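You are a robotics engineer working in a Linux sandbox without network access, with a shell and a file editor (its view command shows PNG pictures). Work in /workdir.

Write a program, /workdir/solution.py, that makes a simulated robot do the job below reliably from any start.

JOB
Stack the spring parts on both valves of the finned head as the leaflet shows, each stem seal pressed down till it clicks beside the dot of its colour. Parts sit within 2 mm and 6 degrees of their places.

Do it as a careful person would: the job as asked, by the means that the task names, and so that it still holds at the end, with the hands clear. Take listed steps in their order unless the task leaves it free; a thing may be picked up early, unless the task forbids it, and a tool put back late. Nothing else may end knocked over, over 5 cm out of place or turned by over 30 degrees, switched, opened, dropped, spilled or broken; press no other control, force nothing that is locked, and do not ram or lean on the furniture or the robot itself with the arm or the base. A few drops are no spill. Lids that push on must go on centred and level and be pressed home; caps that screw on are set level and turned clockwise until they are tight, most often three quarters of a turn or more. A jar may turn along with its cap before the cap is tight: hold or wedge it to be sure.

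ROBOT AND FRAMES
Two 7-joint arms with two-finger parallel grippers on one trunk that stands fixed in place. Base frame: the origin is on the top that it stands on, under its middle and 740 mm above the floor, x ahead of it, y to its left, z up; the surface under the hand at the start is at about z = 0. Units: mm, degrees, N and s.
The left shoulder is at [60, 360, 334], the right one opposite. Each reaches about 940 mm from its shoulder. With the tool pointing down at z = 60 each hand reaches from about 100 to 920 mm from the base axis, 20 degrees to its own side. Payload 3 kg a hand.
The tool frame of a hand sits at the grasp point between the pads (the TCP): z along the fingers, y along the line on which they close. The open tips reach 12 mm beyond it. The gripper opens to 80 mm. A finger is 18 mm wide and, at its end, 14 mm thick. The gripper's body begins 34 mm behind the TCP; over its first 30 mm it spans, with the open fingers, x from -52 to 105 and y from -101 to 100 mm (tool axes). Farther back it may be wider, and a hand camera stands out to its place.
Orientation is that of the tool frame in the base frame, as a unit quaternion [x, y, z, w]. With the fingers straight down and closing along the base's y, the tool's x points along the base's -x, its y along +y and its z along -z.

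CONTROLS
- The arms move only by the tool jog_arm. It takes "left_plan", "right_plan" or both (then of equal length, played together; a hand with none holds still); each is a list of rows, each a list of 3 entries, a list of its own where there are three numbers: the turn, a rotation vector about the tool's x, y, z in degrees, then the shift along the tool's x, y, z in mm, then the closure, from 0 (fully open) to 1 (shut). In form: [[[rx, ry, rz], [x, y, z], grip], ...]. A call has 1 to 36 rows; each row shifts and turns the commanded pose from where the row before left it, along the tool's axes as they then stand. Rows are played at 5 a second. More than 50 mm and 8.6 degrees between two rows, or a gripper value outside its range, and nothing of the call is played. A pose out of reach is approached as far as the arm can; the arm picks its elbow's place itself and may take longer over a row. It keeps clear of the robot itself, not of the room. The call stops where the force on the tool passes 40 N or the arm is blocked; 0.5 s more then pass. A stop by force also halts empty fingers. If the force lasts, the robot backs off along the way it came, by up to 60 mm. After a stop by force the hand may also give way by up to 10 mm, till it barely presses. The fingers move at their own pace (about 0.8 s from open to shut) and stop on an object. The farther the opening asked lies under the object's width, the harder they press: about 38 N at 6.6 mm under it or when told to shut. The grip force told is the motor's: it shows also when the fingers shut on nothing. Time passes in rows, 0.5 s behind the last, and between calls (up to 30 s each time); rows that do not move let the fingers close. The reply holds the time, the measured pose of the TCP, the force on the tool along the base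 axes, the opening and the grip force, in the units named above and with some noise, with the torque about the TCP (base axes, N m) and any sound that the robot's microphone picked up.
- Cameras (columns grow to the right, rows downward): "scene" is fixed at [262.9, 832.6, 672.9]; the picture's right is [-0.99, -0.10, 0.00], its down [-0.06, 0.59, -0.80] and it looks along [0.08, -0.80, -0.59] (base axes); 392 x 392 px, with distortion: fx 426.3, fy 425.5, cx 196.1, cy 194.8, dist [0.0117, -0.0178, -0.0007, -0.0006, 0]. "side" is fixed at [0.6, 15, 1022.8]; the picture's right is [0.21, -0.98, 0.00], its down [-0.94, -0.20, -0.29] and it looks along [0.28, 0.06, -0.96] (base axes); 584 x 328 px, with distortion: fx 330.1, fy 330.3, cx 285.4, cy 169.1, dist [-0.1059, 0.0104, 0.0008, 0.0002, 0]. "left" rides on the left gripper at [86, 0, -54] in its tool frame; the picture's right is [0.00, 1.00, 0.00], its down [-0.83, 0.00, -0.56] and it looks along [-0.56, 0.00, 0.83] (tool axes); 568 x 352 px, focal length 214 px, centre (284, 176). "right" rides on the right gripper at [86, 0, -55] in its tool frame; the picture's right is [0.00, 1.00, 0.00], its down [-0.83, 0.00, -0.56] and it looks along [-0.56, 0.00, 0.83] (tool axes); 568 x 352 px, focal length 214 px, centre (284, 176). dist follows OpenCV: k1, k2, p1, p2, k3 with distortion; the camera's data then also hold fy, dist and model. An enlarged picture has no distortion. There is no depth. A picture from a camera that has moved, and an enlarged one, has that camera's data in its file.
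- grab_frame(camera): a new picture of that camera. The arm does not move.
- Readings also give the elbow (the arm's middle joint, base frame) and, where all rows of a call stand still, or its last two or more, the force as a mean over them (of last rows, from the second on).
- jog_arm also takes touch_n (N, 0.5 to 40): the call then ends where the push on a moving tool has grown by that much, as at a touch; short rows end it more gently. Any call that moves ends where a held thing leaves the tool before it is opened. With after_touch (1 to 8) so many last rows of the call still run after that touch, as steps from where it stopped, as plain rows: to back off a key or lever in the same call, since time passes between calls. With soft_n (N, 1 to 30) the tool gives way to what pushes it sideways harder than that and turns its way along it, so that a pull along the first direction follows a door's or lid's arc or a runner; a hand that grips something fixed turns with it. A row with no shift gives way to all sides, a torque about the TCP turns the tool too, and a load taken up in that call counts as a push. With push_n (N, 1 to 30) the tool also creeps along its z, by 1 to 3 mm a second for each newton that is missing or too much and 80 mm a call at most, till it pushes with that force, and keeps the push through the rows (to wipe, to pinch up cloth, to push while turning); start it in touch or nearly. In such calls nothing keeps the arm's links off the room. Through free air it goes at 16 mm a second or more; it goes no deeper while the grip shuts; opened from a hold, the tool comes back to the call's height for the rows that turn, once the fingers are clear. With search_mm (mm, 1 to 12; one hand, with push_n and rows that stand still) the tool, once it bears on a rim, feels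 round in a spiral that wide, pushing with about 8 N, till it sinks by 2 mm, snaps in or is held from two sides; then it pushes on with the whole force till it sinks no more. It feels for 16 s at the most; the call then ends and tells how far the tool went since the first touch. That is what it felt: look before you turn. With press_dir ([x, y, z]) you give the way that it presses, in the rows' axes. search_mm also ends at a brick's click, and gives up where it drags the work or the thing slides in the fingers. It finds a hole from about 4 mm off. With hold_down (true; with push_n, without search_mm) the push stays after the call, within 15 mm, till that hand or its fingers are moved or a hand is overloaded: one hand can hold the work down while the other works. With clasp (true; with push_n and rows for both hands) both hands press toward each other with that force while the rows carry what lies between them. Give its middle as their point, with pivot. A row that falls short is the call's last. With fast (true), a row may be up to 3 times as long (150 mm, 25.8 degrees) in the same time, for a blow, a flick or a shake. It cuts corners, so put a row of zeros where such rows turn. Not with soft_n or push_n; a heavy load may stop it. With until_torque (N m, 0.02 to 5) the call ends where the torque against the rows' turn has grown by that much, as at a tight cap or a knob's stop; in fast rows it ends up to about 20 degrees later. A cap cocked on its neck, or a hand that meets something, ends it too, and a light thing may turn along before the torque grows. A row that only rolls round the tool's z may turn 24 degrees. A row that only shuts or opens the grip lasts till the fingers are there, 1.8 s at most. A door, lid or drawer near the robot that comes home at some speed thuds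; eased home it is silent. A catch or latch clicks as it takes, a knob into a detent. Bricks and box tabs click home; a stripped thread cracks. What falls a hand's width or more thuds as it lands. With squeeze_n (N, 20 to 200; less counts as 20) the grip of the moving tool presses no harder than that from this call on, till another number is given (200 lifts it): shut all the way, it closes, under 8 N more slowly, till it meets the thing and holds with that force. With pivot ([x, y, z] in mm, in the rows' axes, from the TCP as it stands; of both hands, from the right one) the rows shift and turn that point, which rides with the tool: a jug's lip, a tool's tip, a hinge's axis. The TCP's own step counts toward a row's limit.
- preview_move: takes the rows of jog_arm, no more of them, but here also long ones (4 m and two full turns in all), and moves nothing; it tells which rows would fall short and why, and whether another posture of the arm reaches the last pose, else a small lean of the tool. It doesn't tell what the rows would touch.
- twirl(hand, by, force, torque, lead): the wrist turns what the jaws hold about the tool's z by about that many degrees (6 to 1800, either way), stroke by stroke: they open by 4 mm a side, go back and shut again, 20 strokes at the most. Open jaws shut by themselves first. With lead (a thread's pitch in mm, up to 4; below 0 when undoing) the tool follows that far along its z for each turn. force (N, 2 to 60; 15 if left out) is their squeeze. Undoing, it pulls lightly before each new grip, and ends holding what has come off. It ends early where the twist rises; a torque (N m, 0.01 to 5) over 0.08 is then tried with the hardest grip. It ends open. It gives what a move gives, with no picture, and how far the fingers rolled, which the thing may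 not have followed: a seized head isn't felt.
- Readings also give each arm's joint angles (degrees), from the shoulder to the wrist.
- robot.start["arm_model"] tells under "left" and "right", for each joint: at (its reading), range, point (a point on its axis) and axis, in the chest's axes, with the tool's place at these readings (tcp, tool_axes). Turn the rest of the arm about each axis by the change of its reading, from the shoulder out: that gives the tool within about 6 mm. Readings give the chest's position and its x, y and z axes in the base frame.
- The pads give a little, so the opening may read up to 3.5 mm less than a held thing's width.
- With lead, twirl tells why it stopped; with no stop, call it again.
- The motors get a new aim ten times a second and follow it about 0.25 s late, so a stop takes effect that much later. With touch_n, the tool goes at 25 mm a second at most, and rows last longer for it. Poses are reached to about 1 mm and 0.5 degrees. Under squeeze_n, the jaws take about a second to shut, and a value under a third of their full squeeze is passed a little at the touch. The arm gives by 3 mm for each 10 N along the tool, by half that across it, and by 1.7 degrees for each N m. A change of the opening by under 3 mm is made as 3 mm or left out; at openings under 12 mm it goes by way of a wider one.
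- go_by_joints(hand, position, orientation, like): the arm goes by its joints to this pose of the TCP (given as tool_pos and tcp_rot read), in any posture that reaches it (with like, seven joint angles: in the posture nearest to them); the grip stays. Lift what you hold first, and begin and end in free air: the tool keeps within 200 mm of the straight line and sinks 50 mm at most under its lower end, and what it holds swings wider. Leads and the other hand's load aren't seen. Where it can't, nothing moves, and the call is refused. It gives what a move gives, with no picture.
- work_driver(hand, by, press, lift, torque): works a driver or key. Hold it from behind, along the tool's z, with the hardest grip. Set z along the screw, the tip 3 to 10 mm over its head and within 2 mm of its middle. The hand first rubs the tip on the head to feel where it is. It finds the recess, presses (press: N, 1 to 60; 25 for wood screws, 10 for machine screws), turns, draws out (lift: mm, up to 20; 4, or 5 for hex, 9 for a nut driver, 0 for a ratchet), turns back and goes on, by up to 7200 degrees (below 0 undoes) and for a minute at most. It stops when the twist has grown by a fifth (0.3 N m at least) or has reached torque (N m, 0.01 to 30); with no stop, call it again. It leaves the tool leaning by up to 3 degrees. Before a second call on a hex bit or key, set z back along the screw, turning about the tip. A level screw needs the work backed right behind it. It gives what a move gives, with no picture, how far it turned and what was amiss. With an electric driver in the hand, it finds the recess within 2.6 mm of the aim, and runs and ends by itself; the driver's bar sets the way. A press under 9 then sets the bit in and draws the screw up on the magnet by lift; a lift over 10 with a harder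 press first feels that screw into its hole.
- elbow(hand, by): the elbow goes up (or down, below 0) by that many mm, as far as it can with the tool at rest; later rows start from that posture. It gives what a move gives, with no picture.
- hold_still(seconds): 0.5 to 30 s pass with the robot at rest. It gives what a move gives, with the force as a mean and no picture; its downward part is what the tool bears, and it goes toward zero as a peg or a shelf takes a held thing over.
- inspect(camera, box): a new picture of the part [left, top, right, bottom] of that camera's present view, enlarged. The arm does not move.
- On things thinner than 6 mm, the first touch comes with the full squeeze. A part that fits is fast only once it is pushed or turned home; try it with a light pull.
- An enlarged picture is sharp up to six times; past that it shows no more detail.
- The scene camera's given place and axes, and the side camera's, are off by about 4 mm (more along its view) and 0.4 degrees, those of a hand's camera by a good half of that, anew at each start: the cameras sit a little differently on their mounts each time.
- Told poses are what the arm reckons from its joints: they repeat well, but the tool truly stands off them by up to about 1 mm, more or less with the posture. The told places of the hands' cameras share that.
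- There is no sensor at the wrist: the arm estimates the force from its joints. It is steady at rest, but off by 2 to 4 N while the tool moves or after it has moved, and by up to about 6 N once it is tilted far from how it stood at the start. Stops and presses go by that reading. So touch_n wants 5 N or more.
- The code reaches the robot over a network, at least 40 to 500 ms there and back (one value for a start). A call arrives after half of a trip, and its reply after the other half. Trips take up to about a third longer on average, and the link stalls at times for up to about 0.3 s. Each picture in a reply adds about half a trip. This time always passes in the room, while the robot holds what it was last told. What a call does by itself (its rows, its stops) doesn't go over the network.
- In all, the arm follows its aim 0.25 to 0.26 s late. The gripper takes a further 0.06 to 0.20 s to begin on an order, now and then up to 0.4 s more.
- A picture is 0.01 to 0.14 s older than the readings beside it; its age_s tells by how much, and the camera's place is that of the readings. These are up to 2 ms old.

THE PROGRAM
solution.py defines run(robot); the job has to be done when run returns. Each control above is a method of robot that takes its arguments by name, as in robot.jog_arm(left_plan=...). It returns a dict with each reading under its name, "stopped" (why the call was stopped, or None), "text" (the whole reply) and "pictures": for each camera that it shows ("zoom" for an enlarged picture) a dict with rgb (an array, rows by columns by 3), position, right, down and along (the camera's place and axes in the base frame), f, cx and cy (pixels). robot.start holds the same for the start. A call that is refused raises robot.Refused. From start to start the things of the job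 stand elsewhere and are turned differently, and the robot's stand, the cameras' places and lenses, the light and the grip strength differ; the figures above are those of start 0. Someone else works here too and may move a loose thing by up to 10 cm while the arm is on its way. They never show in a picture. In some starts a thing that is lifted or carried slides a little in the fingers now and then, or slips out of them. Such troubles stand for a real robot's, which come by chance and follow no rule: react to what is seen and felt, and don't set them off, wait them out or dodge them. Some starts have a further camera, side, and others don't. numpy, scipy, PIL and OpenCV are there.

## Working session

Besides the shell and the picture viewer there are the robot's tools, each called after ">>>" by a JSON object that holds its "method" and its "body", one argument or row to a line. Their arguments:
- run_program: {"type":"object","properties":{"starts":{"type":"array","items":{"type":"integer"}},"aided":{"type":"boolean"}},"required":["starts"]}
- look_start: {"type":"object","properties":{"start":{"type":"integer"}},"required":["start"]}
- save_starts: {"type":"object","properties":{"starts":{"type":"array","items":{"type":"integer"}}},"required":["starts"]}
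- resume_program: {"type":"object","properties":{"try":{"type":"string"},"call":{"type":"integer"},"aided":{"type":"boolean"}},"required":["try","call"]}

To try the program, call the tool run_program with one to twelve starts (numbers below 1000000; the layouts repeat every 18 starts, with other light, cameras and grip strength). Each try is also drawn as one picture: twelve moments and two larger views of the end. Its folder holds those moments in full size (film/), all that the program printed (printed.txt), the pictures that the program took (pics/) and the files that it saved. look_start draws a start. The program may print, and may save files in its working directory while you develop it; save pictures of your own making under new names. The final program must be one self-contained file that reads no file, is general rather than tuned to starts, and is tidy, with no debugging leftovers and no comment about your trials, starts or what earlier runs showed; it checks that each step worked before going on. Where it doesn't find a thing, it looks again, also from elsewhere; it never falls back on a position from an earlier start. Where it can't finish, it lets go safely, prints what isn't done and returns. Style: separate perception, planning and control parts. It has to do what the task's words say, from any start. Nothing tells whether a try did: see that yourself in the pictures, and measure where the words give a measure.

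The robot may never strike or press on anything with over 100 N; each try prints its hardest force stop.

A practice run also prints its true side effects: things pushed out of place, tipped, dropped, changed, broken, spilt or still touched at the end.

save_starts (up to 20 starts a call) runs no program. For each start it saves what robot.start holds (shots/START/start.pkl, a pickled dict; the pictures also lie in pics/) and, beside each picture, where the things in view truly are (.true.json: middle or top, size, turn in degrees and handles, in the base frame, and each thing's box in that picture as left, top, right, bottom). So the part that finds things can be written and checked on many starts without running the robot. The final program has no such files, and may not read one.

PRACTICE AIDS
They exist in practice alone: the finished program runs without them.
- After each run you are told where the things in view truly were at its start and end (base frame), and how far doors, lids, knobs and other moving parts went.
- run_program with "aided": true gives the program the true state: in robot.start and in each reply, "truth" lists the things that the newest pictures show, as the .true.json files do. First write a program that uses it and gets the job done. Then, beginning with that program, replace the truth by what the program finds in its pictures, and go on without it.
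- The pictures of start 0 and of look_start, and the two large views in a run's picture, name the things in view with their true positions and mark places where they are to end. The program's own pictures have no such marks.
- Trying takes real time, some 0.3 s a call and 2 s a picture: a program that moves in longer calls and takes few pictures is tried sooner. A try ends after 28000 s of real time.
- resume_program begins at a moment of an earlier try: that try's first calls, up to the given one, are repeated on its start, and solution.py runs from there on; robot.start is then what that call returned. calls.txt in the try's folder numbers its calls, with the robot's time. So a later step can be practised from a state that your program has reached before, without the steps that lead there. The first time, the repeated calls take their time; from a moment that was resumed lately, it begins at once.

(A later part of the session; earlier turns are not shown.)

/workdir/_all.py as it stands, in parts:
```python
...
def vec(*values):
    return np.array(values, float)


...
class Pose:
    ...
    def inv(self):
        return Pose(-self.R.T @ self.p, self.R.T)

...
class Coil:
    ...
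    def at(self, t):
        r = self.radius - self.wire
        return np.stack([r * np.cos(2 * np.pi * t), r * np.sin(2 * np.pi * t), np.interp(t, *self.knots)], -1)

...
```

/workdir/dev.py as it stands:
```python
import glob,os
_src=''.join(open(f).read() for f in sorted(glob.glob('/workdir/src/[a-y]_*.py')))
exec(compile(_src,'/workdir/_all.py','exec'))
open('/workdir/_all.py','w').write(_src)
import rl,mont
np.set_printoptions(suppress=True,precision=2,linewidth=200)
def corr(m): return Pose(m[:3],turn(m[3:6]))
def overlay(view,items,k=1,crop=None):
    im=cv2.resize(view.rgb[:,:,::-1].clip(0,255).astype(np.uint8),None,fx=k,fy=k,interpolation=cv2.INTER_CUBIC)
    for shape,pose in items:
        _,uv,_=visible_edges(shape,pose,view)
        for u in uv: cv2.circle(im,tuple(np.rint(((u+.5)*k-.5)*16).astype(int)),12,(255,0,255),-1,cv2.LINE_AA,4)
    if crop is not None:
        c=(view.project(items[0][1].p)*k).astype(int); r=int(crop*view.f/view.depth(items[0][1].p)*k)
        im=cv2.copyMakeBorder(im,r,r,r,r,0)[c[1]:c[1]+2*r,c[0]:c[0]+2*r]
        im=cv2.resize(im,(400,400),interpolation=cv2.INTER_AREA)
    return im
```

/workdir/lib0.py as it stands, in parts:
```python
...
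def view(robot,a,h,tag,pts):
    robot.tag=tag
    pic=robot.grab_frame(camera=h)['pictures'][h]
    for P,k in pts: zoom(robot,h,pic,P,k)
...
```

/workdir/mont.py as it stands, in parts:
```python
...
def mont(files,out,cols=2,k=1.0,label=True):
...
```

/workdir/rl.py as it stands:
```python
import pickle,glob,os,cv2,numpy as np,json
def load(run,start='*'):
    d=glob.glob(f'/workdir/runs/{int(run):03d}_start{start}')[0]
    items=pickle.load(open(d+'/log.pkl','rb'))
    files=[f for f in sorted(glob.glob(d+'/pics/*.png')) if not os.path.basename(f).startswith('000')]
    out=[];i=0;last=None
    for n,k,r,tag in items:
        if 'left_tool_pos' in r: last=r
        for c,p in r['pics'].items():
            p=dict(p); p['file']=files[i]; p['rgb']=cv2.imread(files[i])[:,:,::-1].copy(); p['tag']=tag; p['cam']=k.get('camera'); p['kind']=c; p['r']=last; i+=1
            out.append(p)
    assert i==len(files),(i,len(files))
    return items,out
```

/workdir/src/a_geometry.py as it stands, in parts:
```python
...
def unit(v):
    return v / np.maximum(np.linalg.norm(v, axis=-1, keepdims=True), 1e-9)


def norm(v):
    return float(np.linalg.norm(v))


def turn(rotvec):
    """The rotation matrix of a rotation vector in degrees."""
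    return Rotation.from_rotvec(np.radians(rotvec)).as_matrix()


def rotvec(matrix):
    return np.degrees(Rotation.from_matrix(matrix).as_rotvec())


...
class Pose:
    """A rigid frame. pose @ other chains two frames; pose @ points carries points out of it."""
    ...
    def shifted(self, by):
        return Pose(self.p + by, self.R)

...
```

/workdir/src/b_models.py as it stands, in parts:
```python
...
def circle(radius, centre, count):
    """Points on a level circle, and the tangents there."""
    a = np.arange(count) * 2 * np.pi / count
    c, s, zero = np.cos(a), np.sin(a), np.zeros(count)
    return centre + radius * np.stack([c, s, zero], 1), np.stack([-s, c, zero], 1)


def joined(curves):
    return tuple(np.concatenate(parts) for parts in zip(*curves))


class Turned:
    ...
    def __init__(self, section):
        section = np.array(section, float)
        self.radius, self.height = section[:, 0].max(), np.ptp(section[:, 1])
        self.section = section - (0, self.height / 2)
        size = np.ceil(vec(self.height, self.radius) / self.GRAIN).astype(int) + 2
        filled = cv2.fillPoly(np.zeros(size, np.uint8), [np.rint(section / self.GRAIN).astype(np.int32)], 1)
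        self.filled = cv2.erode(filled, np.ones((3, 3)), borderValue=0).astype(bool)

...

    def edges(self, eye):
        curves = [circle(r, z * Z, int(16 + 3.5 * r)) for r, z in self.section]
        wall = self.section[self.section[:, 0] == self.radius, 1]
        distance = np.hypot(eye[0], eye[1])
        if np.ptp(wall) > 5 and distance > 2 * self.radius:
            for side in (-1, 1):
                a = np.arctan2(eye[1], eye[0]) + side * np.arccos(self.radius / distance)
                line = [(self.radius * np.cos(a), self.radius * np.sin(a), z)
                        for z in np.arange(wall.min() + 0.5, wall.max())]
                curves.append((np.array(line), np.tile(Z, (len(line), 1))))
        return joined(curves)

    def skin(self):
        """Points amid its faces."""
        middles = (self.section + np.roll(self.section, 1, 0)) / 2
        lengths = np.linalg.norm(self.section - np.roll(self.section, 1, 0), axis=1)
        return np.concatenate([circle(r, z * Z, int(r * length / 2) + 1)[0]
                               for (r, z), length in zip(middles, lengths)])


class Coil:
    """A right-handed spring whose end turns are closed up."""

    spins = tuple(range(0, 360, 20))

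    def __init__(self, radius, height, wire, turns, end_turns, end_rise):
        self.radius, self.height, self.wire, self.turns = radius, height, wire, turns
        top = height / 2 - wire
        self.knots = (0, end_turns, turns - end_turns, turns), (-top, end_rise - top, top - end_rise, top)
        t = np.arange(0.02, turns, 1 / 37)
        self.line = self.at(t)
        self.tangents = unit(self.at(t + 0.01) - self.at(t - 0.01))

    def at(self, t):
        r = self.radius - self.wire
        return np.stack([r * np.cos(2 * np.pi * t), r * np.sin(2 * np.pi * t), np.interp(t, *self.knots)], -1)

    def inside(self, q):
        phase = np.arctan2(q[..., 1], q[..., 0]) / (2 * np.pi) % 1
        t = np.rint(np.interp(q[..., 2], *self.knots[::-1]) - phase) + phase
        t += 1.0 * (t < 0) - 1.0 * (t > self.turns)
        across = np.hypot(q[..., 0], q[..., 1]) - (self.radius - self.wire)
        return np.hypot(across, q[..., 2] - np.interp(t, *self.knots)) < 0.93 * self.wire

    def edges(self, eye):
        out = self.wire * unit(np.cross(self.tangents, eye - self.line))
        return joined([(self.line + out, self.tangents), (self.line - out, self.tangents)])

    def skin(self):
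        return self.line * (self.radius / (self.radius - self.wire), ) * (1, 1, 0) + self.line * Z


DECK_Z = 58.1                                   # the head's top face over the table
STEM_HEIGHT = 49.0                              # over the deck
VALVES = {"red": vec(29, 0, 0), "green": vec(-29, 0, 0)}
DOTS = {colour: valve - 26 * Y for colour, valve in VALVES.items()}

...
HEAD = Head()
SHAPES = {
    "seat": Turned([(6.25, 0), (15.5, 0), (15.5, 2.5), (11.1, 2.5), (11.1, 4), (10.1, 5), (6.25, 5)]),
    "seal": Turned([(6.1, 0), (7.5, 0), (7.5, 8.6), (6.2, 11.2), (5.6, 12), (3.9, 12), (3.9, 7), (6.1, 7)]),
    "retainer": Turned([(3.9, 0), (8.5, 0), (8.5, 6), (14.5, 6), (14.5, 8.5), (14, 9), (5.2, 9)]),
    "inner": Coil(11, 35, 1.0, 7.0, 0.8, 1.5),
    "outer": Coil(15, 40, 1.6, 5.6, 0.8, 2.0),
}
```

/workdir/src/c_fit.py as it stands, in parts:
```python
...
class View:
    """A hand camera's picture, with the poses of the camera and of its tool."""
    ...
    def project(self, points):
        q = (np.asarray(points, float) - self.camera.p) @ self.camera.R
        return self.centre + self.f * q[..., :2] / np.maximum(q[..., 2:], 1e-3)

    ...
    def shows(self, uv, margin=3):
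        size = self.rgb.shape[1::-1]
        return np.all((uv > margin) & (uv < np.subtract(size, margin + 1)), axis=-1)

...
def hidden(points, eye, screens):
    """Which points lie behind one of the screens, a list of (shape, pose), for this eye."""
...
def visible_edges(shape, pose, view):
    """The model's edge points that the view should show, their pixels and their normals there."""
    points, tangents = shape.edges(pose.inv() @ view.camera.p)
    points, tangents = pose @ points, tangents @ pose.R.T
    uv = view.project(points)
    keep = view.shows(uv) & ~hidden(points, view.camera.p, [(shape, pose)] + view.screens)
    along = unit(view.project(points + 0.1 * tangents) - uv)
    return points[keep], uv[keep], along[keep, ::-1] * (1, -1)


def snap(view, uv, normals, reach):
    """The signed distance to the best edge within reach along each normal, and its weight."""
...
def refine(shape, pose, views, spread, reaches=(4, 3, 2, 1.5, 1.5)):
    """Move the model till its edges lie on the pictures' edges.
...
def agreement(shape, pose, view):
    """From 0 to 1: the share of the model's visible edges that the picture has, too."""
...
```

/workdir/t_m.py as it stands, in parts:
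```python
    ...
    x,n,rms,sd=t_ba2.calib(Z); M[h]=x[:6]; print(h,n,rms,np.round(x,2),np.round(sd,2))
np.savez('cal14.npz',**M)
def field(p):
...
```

View /workdir/v/a.png

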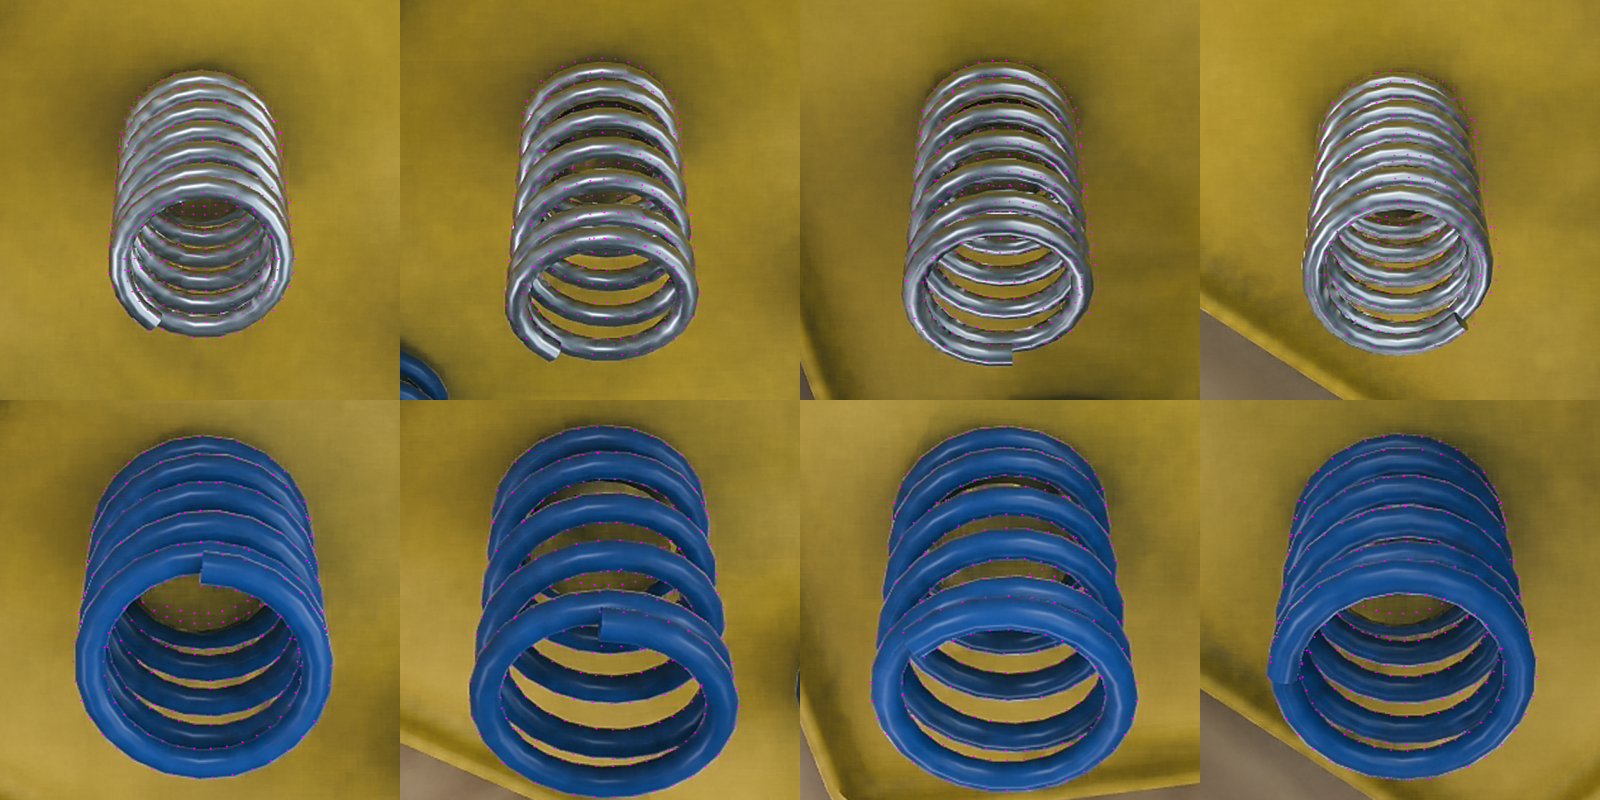

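```bash
cd /workdir; python3 - <<'E'
import re
s=open('src/b_models.py').read()
s=s.replace('def edges(self, eye):','def edges(self, eye, up):')
s=s.replace("def __init__(self, radius, height, wire, turns, end_turns, end_rise):\n        self.radius, self.height, self.wire, self.turns = radius, height, wire, turns","def __init__(self, radius, height, wire, turns, end_turns, end_rise, shiny=False):\n        self.radius, self.height, self.wire, self.turns, self.shiny = radius, height, wire, turns, shiny")
s=s.replace("""        out = self.wire * unit(np.cross(self.tangents, eye - self.line))
        return joined([(self.line + out, self.tangents), (self.line - out, self.tangents)])
""","""        out = unit(np.cross(self.tangents, eye - self.line))
        out, line, tangents = joined([(side * out, self.line, self.tangents) for side in (-1, 1)])
        keep = (out @ up > -0.2) | (not self.shiny)     # a shiny wire's underside mirrors the ground
        return (line + self.wire * out)[keep], tangents[keep]
""")
open('src/b_models.py','w').write(s)
s=open('src/c_fit.py').read()
s=s.replace("shape.edges(pose.inv() @ view.camera.p)","shape.edges(pose.inv() @ view.camera.p, pose.R[2])")
open('src/c_fit.py','w').write(s)
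E
cat > t_m3.py <<'E'
from dev import *
it,P=rl.load(14); M=np.load('cal14.npz')
ims=[]
for tag,c,mk,x0 in (('inner',[270.5,-236.7,22.5],lambda x:Coil(x[0],x[1],x[2],7.0,x[3],x[4]),[10.9,35,1.1,1,2.]),('outer',[282.5,-306,25],lambda x:Coil(x[0],x[1],x[2],5.6,x[3],x[4]),[14.85,40,1.7,1,3.])):
    V=[View(p,corr(M['left'])) for p in P if p['tag']==tag]
    pose=Pose(c,turn([0,0,-80.])); x=np.array(x0,float)
    def mk2(x):
        s=mk(x); s.shiny=tag=='inner'; return s
    for rep in range(10):
        sh=mk(x); pose=refine(mk2(x),pose,V,[3,3,3,.02,.02,.02],(3,2) if rep<2 else (2,))
        obs=[]
        for v in V:
            pts,tan=sh.edges(pose.inv()@v.camera.p,Z); W=pose@pts; uv=v.project(W)
            keep=~hidden(W,v.camera.p,[(sh,pose)]); al=unit(v.project(W+.1*tan@pose.R.T)-uv); n=al[:,::-1]*(1,-1)
            if tag=='inner': keep&=(pts-np.tile(sh.line,(2,1)))[:,2]>-.2
            off,w=snap(v,uv,n,2.5 if rep<4 else 1.5); obs.append((v,keep,uv+off[:,None]*n,n,w))
        def res(y):
            s=mk(y[:5]); q=pose.shifted(y[5:8])
            return np.concatenate([(np.sum((v.project(q@s.edges(q.inv()@v.camera.p,Z)[0])-t)*n,1)*np.sqrt(w))[k] for v,k,t,n,w in obs]+[(y[:5]-x0)*[1,10,1,1,1]])
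        s=least_squares(res,np.r_[x,0,0,0],loss='cauchy',f_scale=.5,diff_step=None); x=s.x[:5]; pose=pose.shifted(s.x[5:])
        if rep in(0,5,9): print(tag,x,pose.p,rotvec(pose.R),np.median(np.abs(s.fun)),[round(agreement(mk2(x),pose,v),2) for v in V])
    for v in V:
        q=refine(mk2(x),pose,[v],[5,5,5,5,5,10]); q2=refine(mk2(x),pose,[v],[5,5,5,.1,.1,.1]); print('  ',q.p-pose.p,rotvec(q.R@pose.R.T),q2.p-pose.p)
    ims+=[overlay(V[i],[(mk2(x),pose)],2,25) for i in (0,2,4,5)]
mont.mont(ims,'v/a.png',4,1)
E
time python3 t_m3.py
```

```text
inner [10.83 34.75  1.06  0.96  1.87] [ 270.46 -236.76   22.54] [ -0.  -0. -80.] 0.6886162174729742 [0.62, 0.42, 0.47, 0.52, 0.6, 0.53, 0.56]
inner [10.68 34.1   0.99  0.89  1.39] [ 270.35 -236.82   22.69] [  0.  -0. -80.] 0.47367687442197093 [0.6, 0.5, 0.52, 0.55, 0.65, 0.58, 0.59]
inner [10.67 34.14  1.    0.9   1.47] [ 270.33 -236.79   22.69] [  0.   0. -80.] 0.46187041450336264 [0.59, 0.49, 0.53, 0.55, 0.65, 0.59, 0.6]
   [-0.58  0.5   1.67] [ 0.06  0.13 -0.94] [-0.54  0.48  1.61]
   [ 0.33 -0.44 -0.91] [ 0.58 -0.49 -0.35] [ 0.14 -0.21 -0.5 ]
   [ 0.59 -0.55 -1.07] [1.1  0.09 0.78] [ 0.16 -0.13 -0.22]
   [ 0.2  -0.07 -0.29] [-0.23 -0.49  0.37] [ 0.06 -0.02 -0.3 ]
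   [ 0.02 -0.68 -0.68] [ 0.65 -0.29 -0.03] [-0.03 -0.89 -0.83]
   [-0.32  0.01 -0.34] [ 0.37  0.17 -0.2 ] [-0.22  0.03 -0.24]
   [-0.03 -1.18 -2.31] [0.42 0.23 1.46] [-0.03 -1.17 -2.27]
outer [14.83 40.33  1.71  1.04  3.17] [ 282.5  -305.83   25.35] [  0.01   0.01 -80.  ] 0.5359496457563577 [0.71, 0.7, 0.74, 0.56, 0.73, 0.68, 0.69]
outer [14.82 40.79  1.73  1.08  3.41] [ 282.5  -305.82   25.3 ] [  0.01   0.01 -80.  ] 0.4620789079926164 [0.74, 0.76, 0.73, 0.56, 0.76, 0.71, 0.67]
outer [14.81 40.8   1.73  1.08  3.42] [ 282.5  -305.79   25.32] [  0.01  -0.   -80.  ] 0.4557316592730746 [0.74, 0.76, 0.72, 0.55, 0.76, 0.72, 0.66]
   [-0.08  0.28  0.5 ] [ 0.19 -0.3   3.51] [0.05 0.19 0.19]
   [0.11 0.02 0.11] [ 0.02 -0.09  5.71] [ 0.18  0.05 -0.05]
   [ 0.03 -0.13 -0.11] [-0.08  0.16  6.91] [ 0.09 -0.19 -0.33]
   [-0.06 -0.21  0.23] [ 0.07 -0.21  0.61] [-0.11 -0.19  0.06]
   [0.05 0.01 0.23] [-0.2  -0.19  5.28] [0.01 0.05 0.18]
   [-0.25 -0.13 -0.54] [ 0.17 -0.45 -0.02] [-0.25 -0.14 -0.56]
   [-0.03  0.11  0.64] [-0.12  0.03  2.63] [-0.06  0.28  0.89]
real	0m3.125s
user	0m4.870s
sys	0m0.160s
```

View /workdir/v/a.png

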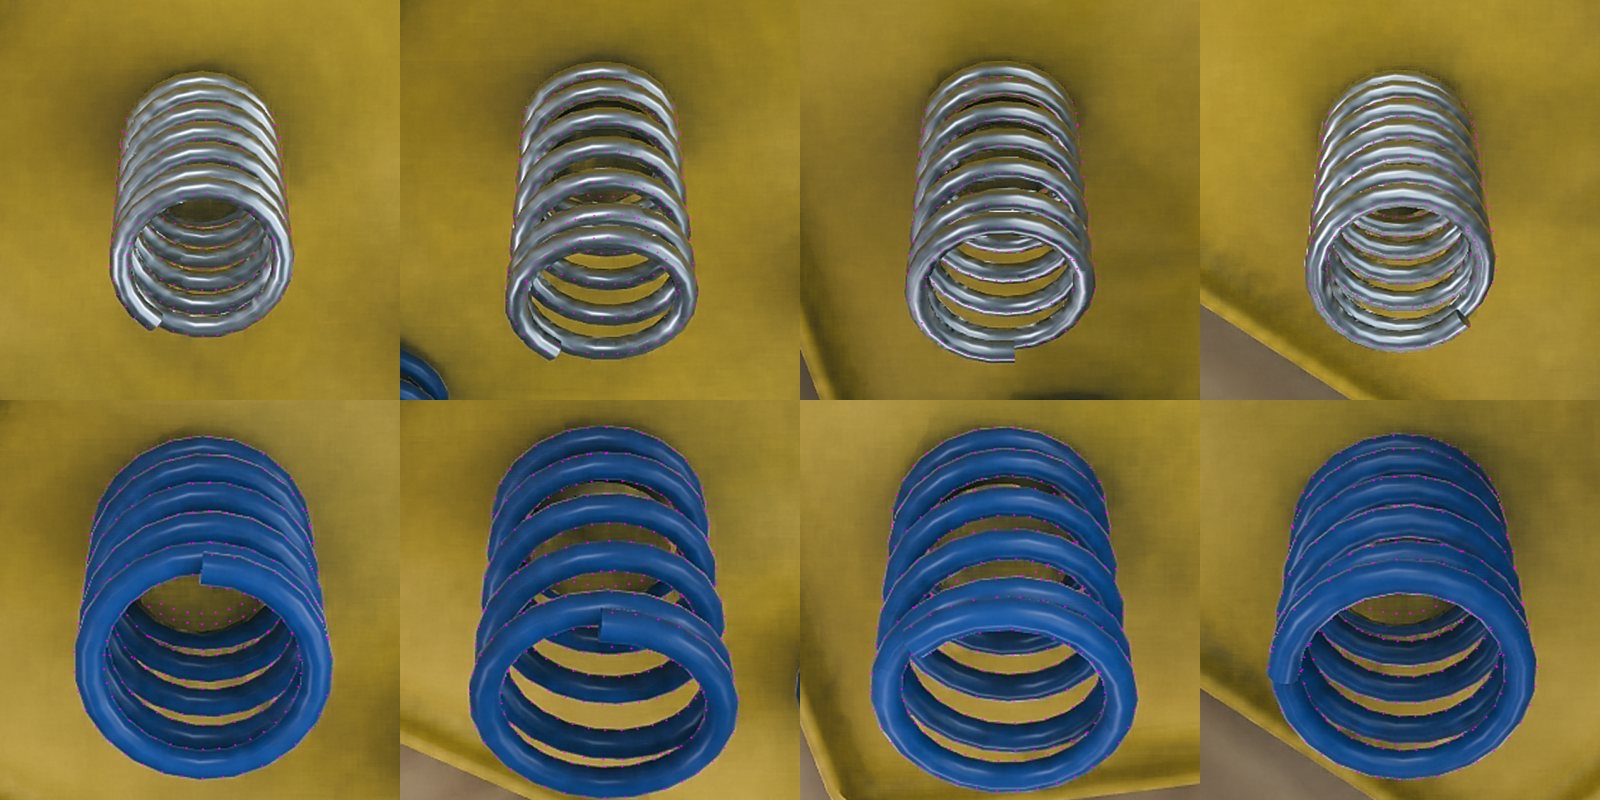

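```bash
cd /workdir; cat > t_m3.py <<'E'
from dev import *
it,P=rl.load(14); M=np.load('cal14.npz')
ims=[]
KT=np.array([0,.25,.5,.75,1,1.25,1.5,2])
def mk(x,H,N):
    s=Coil(x[0],H,x[1],N,1,1); z=x[2:]-H/2
    s.knots=np.r_[KT,N-KT[::-1]],np.r_[z,-z[::-1]]
    t=np.arange(0.02,N,1/37); s.line=s.at(t); s.tangents=unit(s.at(t+.01)-s.at(t-.01)); return s
for tag,c,H,N,r0,w0 in (('inner',[270.5,-236.7,22.5],35,7,10.85,1.1),('outer',[282.5,-306,25],40,5.6,14.85,1.7)):
    V=[View(p,corr(M['left'])) for p in P if p['tag']==tag]
    x0=np.r_[r0,w0,np.interp(KT,[0,1,N/2],[w0,w0*2.8,H/2])]
    pose=Pose(c,turn([0,0,-80.])); x=np.array(x0,float)
    def mk2(x):
        s=mk(x,H,N); s.shiny=tag=='inner'; return s
    for rep in range(12):
        sh=mk(x,H,N); pose=refine(mk2(x),pose,V,[3,3,3,.02,.02,.02],(3,2) if rep<2 else (2,))
        obs=[]
        for v in V:
            pts,tan=sh.edges(pose.inv()@v.camera.p,Z); W=pose@pts; uv=v.project(W)
            keep=~hidden(W,v.camera.p,[(sh,pose)]); al=unit(v.project(W+.1*tan@pose.R.T)-uv); n=al[:,::-1]*(1,-1)
            if tag=='inner': keep&=(pts-np.tile(sh.line,(2,1)))[:,2]>-.2
            off,w=snap(v,uv,n,2.5 if rep<6 else 1.5); obs.append((v,keep,uv+off[:,None]*n,n,w))
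        def res(y):
            s=mk(y[:-3],H,N); q=pose.shifted(y[-3:])
            return np.concatenate([(np.sum((v.project(q@s.edges(q.inv()@v.camera.p,Z)[0])-t)*n,1)*np.sqrt(w))[k] for v,k,t,n,w in obs]+[(y[:-3]-x0)*1])
        s=least_squares(res,np.r_[x,0,0,0],loss='cauchy',f_scale=.5,diff_step=None); x=s.x[:-3]; pose=pose.shifted(s.x[-3:])
        if rep in(0,5,11): print(tag,x,np.diff(x[2:])/np.diff(KT),(H/2-x[-1])/(N/2-2),pose.p,np.median(np.abs(s.fun)),[round(agreement(mk2(x),pose,v),2) for v in V])
    for v in V:
        q=refine(mk2(x),pose,[v],[5,5,5,5,5,10]); q2=refine(mk2(x),pose,[v],[5,5,.1,3,3,3]); print('  ',q.p-pose.p,rotvec(q.R@pose.R.T),q2.p-pose.p,rotvec(q2.R@pose.R.T))
E
time python3 t_m3.py
```

```text
inner [10.79  1.07  1.07  1.84  2.22  2.56  3.15  4.46  6.04  9.04] [3.09 1.51 1.35 2.37 5.24 6.34 5.98] 5.642965224927678 [ 270.48 -236.78   22.54] 0.6504287641730827 [0.61, 0.44, 0.47, 0.54, 0.63, 0.53, 0.57]
inner [10.64  1.    1.04  1.93  2.38  2.12  3.18  3.84  5.9   9.4 ] [ 3.58  1.8  -1.04  4.24  2.63  8.22  7.  ] 5.402729495282583 [ 270.38 -236.8    22.73] 0.6644499451904802 [0.59, 0.53, 0.53, 0.56, 0.62, 0.61, 0.6]
inner [10.63  1.01  0.74  1.88  2.38  2.08  3.15  3.99  5.94  9.48] [ 4.54  2.   -1.2   4.28  3.37  7.78  7.09] 5.344873303532574 [ 270.37 -236.75   22.66] 0.449154081117479 [0.58, 0.52, 0.54, 0.56, 0.66, 0.6, 0.6]
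   [-0.44  0.41  1.11] [ 0.4  -0.05  1.32] [0.05 0.03 0.  ] [ 0.41  0.03 -0.02]
   [ 0.26 -0.12 -0.34] [-0.36 -0.08  1.35] [-0.04 -0.1   0.01] [ 0.08 -0.55 -0.05]
   [ 0.05 -0.09 -0.07] [ 0.52 -0.26  1.85] [-0.03  0.    0.  ] [ 0.44 -0.07  0.02]
   [ 0.07 -0.04  0.16] [-0.32 -0.72  0.34] [ 0.11 -0.06 -0.  ] [-0.32 -0.64  0.04]
   [ 0.01 -0.53 -0.68] [-0.03 -0.08  2.69] [ 0.02 -0.   -0.02] [-0.13 -0.22  0.24]
   [-0.39 -0.39 -0.9 ] [-0.04 -0.17 -0.48] [-0.16  0.15  0.01] [ 0.31 -0.19 -0.02]
   [-0.05 -0.65 -1.25] [ 0.84  0.02 -0.69] [-0.06 -0.12 -0.01] [ 0.79 -0.09 -0.05]
outer [14.82  1.71  1.74  2.33  2.92  3.92  4.62  6.67  8.69 13.02] [2.35 2.36 4.   2.78 8.24 8.07 8.66] 8.72319599139103 [ 282.5  -305.83   25.36] 0.5169701338691784 [0.71, 0.71, 0.75, 0.56, 0.73, 0.68, 0.68]
outer [14.8   1.73  1.68  1.92  2.85  3.78  4.58  6.26  8.51 12.93] [0.96 3.75 3.72 3.18 6.72 8.98 8.84] 8.83992335179393 [ 282.5  -305.82   25.33] 0.5177424442772415 [0.74, 0.77, 0.72, 0.55, 0.76, 0.71, 0.66]
outer [14.8   1.73  1.64  1.88  2.84  3.84  4.58  6.24  8.47 12.94] [0.97 3.84 4.02 2.96 6.63 8.93 8.93] 8.828996014283534 [ 282.48 -305.78   25.37] 0.45481147638141867 [0.75, 0.78, 0.71, 0.54, 0.77, 0.72, 0.65]
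   [ 0.17 -0.07 -0.24] [ 0.06 -0.17  1.14] [ 0.09  0.03 -0.01] [ 0.04 -0.13  0.3 ]
   [ 0.15 -0.01  0.03] [ 0.02 -0.18  4.7 ] [ 0.16  0.04 -0.01] [0.   0.14 0.87]
   [-0.01 -0.15 -0.19] [ 0.04 -0.21  4.23] [-0.2   0.03 -0.02] [0.12 0.28 0.69]
   [-0.03 -0.23  0.13] [ 0.09 -0.16  0.22] [-0.12 -0.2  -0.  ] [0.13 0.07 0.1 ]
   [ 0.03 -0.1   0.14] [-0.14 -0.22  5.77] [ 0.04 -0.11  0.01] [-0.07 -0.05  0.6 ]
   [-0.21 -0.11 -0.5 ] [ 0.15 -0.32  0.02] [-0.02  0.11 -0.03] [ 0.21 -0.41  0.61]
   [ 0.03 -0.26 -0.06] [ 0.03 -0.13 -0.8 ] [ 0.01 -0.26 -0.01] [ 0.1   0.02 -0.16]
real	0m3.523s
user	0m6.139s
sys	0m0.124s
```

```bash
cd /workdir; python3 - <<'E'
s=open('src/b_models.py').read()
a=s.index('class Coil:'); b=s.index('DECK_Z =')
s=s[:a]+'''class Coil:
    """A right-handed spring. The wire's middle line climbs by rise; its end turns climb less."""

    spins = tuple(range(0, 360, 20))

    def __init__(self, radius, height, middle, wire, turns, rise, end_turns, end_rise, shiny=False):
        self.radius, self.height, self.middle, self.wire = radius, height, middle, wire
        self.turns, self.shiny = turns, shiny
        self.knots = (vec(0, end_turns, turns - end_turns, turns),
                      vec(0, end_rise, rise - end_rise, rise) - rise / 2)
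        t = np.arange(0.02, turns, 1 / 37)
        self.line = self.at(t)
        self.tangents = unit(self.at(t + 0.01) - self.at(t - 0.01))

    def at(self, t):
        a = 2 * np.pi * t
        return np.stack([self.middle * np.cos(a), self.middle * np.sin(a), np.interp(t, *self.knots)], -1)

    def inside(self, q):
        phase = np.arctan2(q[..., 1], q[..., 0]) / (2 * np.pi) % 1
        t = np.rint(np.interp(q[..., 2], *self.knots[::-1]) - phase) + phase
        t += 1.0 * (t < 0) - 1.0 * (t > self.turns)
        across = np.hypot(q[..., 0], q[..., 1]) - self.middle
        return np.hypot(across, q[..., 2] - np.interp(t, *self.knots)) < 0.93 * self.wire

    def edges(self, eye, up):
        out = unit(np.cross(self.tangents, eye - self.line))
        out, line, tangents = joined([(side * out, self.line, self.tangents) for side in (-1, 1)])
        keep = (out @ up > -0.2) | (not self.shiny)     # a shiny wire's underside mirrors the ground
        return (line + self.wire * out)[keep], tangents[keep]

    def skin(self, eye):
        return self.line + self.wire * unit(eye - self.line)


'''+s[b:]
s=s.replace("Coil(11, 35, 1.0, 7.0, 0.8, 1.5)","Coil(11, 35, 9.67, 1.0, 7.0, 32.15, 0.9, 1.47, shiny=True)").replace("Coil(15, 40, 1.6, 5.6, 0.8, 2.0)","Coil(15, 40, 13.09, 1.73, 5.6, 37.3, 1.08, 3.4)").replace("def skin(self):","def skin(self, eye):")
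open('src/b_models.py','w').write(s)
E
cat > t_m4.py <<'E'
from dev import *
it,P=rl.load(14); M=np.load('cal14.npz')
ims=[]
for tag,k,c in (('seat','seat',[272.8,155,15.5]),('seal','seal',[272.8,210,11]),('ret','retainer',[272.8,265,15.5])):
    V=[View(p,corr(M['right'])) for p in P if p['tag']==tag]; sh=SHAPES[k]
    pose=refine(sh,Pose(c),V,[3,3,.05,.02,.02,.02]); print(tag,pose.p,[round(agreement(sh,pose,v),2) for v in V])
    for r,z in sh.section:
        A=[];b=[];w=[]
        for v in V:
            pts,tan=circle(r,z*Z,90); W=pose@pts; uv=v.project(W); keep=~hidden(W,v.camera.p,[(sh,pose)])
            n=unit(v.project(W+.1*tan)-uv)[:,::-1]*(1,-1); off,ww=snap(v,uv,n,3)
            J=np.stack([np.sum((v.project(W+d*.01)-uv)*n,1)/.01 for d in (unit(pts*(1,1,0)),Z)],1)
            A+=[J[keep]];b+=[off[keep]];w+=[ww[keep]]
        A,b,w=map(np.concatenate,(A,b,w))
        if len(b)<10: print('   ',r,z+sh.height/2,'hidden'); continue
        s=least_squares(lambda x:np.r_[(A@x-b)*np.sqrt(w),x],[0,0],loss='cauchy',f_scale=.4)
        print('   ',r,round(z+sh.height/2,2),'n',len(b),'w %.2f'%w.mean(),'d',s.x,'med %.2f'%np.median(np.abs(A@s.x-b)),'normal off %.2f'%np.median(b/np.linalg.norm(A,axis=1)*np.sign(A[:,0])))
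    for v in V:
        q=refine(sh,pose,[v],[5,5,5,5,5,10]); q2=refine(sh,pose,[v],[5,5,.1,3,3,3]); print('  ',q.p-pose.p,rotvec(q.R@pose.R.T),q2.p-pose.p,rotvec(q2.R@pose.R.T))
    ims+=[overlay(V[i],[(sh,pose)],2,sh.radius*1.3) for i in (0,2,4,5)]
for h in ('right','left'):
    V=[View(p,corr(M[h])) for p in P if p['tag']=='head' and p['cam']==h]
    pose=refine(HEAD,Pose([314.1,.2,58.1],turn([0,0,-151.3])),V,[3,3,3,.01,.01,3]); print(h,pose.p,rotvec(pose.R),[round(agreement(HEAD,pose,v),2) for v in V])
    for c,r in [(d,5.25) for d in DOTS.values()]+[(d,2.9) for d in HEAD.holes]:
        A=[];b=[];w=[]
        for v in V:
            pts,tan=circle(r,c,40); W=pose@pts; uv=v.project(W); keep=~hidden(W,v.camera.p,[(HEAD,pose)])&v.shows(uv)
            n=unit(v.project(W+.1*tan@pose.R.T)-uv)[:,::-1]*(1,-1); off,ww=snap(v,uv,n,2)
            J=np.stack([np.sum((v.project(pose@(pts+d*.01))-uv)*n,1)/.01 for d in (unit(pts-c),X,Y,Z)],1)
            A+=[J[keep]];b+=[off[keep]];w+=[ww[keep]]
        A,b,w=map(np.concatenate,(A,b,w))
        s=least_squares(lambda x:np.r_[(A@x-b)*np.sqrt(w),x],[0,0,0,0],loss='cauchy',f_scale=.4); print('   ',c,r,s.x,'med %.2f'%np.median(np.abs(A@s.x-b)))
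    for v in V:
        q=refine(HEAD,pose,[v],[5,5,5,.01,.01,5]); print('  ',q.p-pose.p,rotvec(q.R@pose.R.T)[2].round(2),end='')
    print()
mont.mont(ims,'v/a.png',4,1)
E
time python3 t_m4.py
```

```text
seat [272.82 155.06  15.44] [0.49, 0.56, 0.76, 0.63, 0.6, 0.7, 0.55]
    6.25 0.0 n 287 w 0.71 d [0.03 0.07] med 0.94 normal off 0.04
    15.5 0.0 n 274 w 0.85 d [-0.08 -0.17] med 0.50 normal off -0.02
    15.5 2.5 n 630 w 0.87 d [-0.03 -0.02] med 0.40 normal off -0.03
    11.1 2.5 n 293 w 0.87 d [-0.1  -0.14] med 0.52 normal off -0.04
    11.1 4.0 n 617 w 0.83 d [-0.01 -0.03] med 0.48 normal off -0.01
    10.1 5.0 n 630 w 0.77 d [-0.02 -0.01] med 0.50 normal off -0.01
    6.25 5.0 n 630 w 0.96 d [-0.05 -0.  ] med 0.43 normal off -0.04
   [-0.19  0.09 -0.04] [-0.11 -0.02  0.  ] [-0.2   0.08 -0.  ] [-0.12  0.02  0.  ]
   [ 0.24  0.13 -0.17] [ 0.11 -0.09  0.  ] [ 0.16  0.05 -0.01] [-0.01  0.    0.  ]
   [ 0.08  0.05 -0.1 ] [-0.09 -0.02 -0.  ] [ 0.03 -0.   -0.02] [-0.11  0.04 -0.  ]
   [-0.03  0.03 -0.18] [-0.04  0.39  0.  ] [-0.05  0.   -0.03] [-0.21  0.57  0.  ]
   [ 0.04  0.13 -0.29] [-0.14  0.12  0.  ] [ 0.03 -0.08 -0.03] [-0.36  0.06  0.  ]
   [-0.05  0.16 -0.25] [-0.13  0.07 -0.  ] [ 0.03  0.07 -0.04] [-0.33 -0.12 -0.  ]
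   [-0.17  0.02 -0.21] [-0.18  0.    0.  ] [-0.17 -0.08 -0.01] [-0.34 -0.04  0.  ]
seal [272.72 209.93  10.97] [0.52, 0.47, 0.3, 0.39, 0.43, 0.42, 0.46]
    6.1 0.0 n 79 w 0.52 d [-0.22  0.4 ] med 1.02 normal off -0.01
    7.5 0.0 n 306 w 0.94 d [-0.03 -0.02] med 0.47 normal off -0.01
    7.5 8.6 n 520 w 0.63 d [ 0.03 -0.1 ] med 0.79 normal off 0.03
    6.2 11.2 n 594 w 0.97 d [0.02 0.04] med 0.68 normal off 0.02
    5.6 12.0 n 630 w 0.78 d [0.16 0.11] med 0.72 normal off 0.12
    3.9 12.0 n 630 w 0.75 d [-0.23  0.07] med 0.82 normal off -0.16
    3.9 7.0 n 246 w 0.48 d [-0.08  0.06] med 0.95 normal off -0.03
    6.1 7.0 hidden
   [0.05 0.04 0.09] [ 0.11 -0.38  0.  ] [0.08 0.06 0.  ] [ 0.04 -0.35 -0.  ]
   [-0.44 -0.41  0.99] [ 0.62 -0.67  0.  ] [-0.02 -0.02  0.  ] [ 0.17 -0.2  -0.  ]
   [-0.27 -0.6   0.67] [ 0.87 -1.06  0.  ] [ 0.12 -0.23  0.01] [ 0.62 -0.65 -0.  ]
   [-0.11 -0.11  1.17] [ 0.71 -0.68 -0.  ] [ 0.02 -0.02  0.  ] [ 0.53 -0.83  0.  ]
   [-0.07 -0.79  1.08] [1.18 0.08 0.01] [-0.05 -0.05  0.  ] [ 0.65 -0.11 -0.  ]
   [ 0.17 -0.09  0.51] [ 0.41  0.16 -0.  ] [0.03 0.11 0.  ] [0.33 0.04 0.  ]
   [ 0.1  -0.22  0.22] [ 0.42 -0.05  0.  ] [ 0.11 -0.12  0.  ] [ 0.32 -0.01  0.  ]
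ret [272.81 265.14  15.56] [0.46, 0.58, 0.28, 0.33, 0.56, 0.5, 0.54]
    3.9 0.0 n 237 w 0.62 d [ 0.07 -0.15] med 0.96 normal off 0.01
    8.5 0.0 hidden
    8.5 6.0 hidden
    14.5 6.0 n 278 w 0.97 d [-0.07 -0.02] med 0.67 normal off -0.04
    14.5 8.5 n 618 w 0.88 d [-0.07  0.03] med 0.69 normal off -0.06
    14.0 9.0 n 630 w 0.79 d [0.09 0.01] med 0.84 normal off 0.08
    5.2 9.0 n 630 w 0.76 d [-0.07  0.02] med 0.66 normal off -0.06
   [ 0.18  0.03 -0.71] [-0.02 -0.22 -0.  ] [-0.12 -0.23 -0.02] [-0.59  0.37 -0.  ]
   [ 0.29  0.15 -0.25] [ 0.18 -0.1   0.  ] [ 0.16  0.02 -0.02] [-0.02  0.04 -0.  ]
   [ 0.14 -0.09 -0.36] [ 0.24 -0.12 -0.  ] [-0.15 -0.34 -0.03] [-0.15  0.01  0.  ]
   [ 0.21 -0.03 -0.64] [ 3.   -1.66 -0.  ] [ 0.04 -0.14 -0.02] [ 1.96 -0.53  0.  ]
   [-0.    0.55 -0.53] [ 0.21 -0.04  0.  ] [-0.01  0.12 -0.03] [-0.23  0.01 -0.  ]
   [-0.32  0.14 -0.56] [-0.03  0.2  -0.  ] [-0.11 -0.12 -0.03] [-0.47 -0.25  0.  ]
   [-0.05  0.44 -1.  ] [ 0.02 -0.01 -0.  ] [-0.07 -0.07 -0.01] [-0.94  0.05 -0.  ]
right [314.21   0.25  57.96] [  -0.      0.   -151.42] [0.9, 0.91, 0.81, 0.9, 0.88, 0.9, 0.88, 0.9, 0.82, 0.88, 0.88]
    [ 29. -26.   0.] 5.25 [ 0.05 -0.01  0.07  0.32] med 0.19
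    [-29. -26.   0.] 5.25 [0.01 0.08 0.06 0.25] med 0.18
    [-48. -27.   0.] 2.9 [ 0.02  0.06  0.03 -0.15] med 0.25
    [-48.  27.   0.] 2.9 [ 0.02  0.03 -0.01 -0.14] med 0.28
    [ 48. -27.   0.] 2.9 [ 0.   -0.09 -0.02 -0.41] med 0.29
    [48. 27.  0.] 2.9 [ 0.04 -0.1  -0.02 -0.48] med 0.31
   [ 0.1  -0.1  -0.13] -0.06   [ 0.09  0.02 -0.12] -0.04   [ 0.22 -0.07  0.07] -0.04   [ 0.05  0.03 -0.35] -0.04   [-0.03  0.18 -0.1 ] -0.03   [-0.   -0.   -0.05] 0.03   [-0.19  0.14 -0.21] 0.03   [-0.06  0.25 -0.53] -0.05   [ 0.11  0.   -0.22] -0.08   [-0.03  0.03 -0.15] 0.08   [-0.05  0.35 -0.47] 0.03
left [314.02   0.3   57.95] [   0.      0.   -151.18] [0.73, 0.82, 0.82, 0.71, 0.76, 0.74, 0.76, 0.73, 0.79, 0.73, 0.73]
    [ 29. -26.   0.] 5.25 [ 0.17 -0.03  0.06  0.3 ] med 0.21
    [-29. -26.   0.] 5.25 [0.17 0.06 0.05 0.41] med 0.27
    [-48. -27.   0.] 2.9 [ 0.21  0.02 -0.02 -0.18] med 0.33
    [-48.  27.   0.] 2.9 [ 0.16  0.05 -0.08  0.  ] med 0.27
    [ 48. -27.   0.] 2.9 [ 0.13 -0.07 -0.04 -0.47] med 0.34
    [48. 27.  0.] 2.9 [ 0.13 -0.06 -0.06 -0.39] med 0.32
   [-0.49  0.    1.22] -0.11   [-0.02 -0.02 -0.11] -0.07   [-0.02 -0.03  0.04] -0.0   [ 0.19  0.11 -0.12] -0.13   [ 0.06  0.06 -0.44] -0.09   [ 0.22  0.03 -0.14] 0.02   [ 0.05 -0.01 -0.62] 0.02   [ 0.02  0.19 -0.32] 0.04   [-0.14 -0.05 -0.2 ] 0.05   [-0.16 -0.03 -0.26] 0.32   [-0.08 -0.08  0.15] 0.07
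real	0m1.728s
user	0m1.779s
sys	0m0.116s
```

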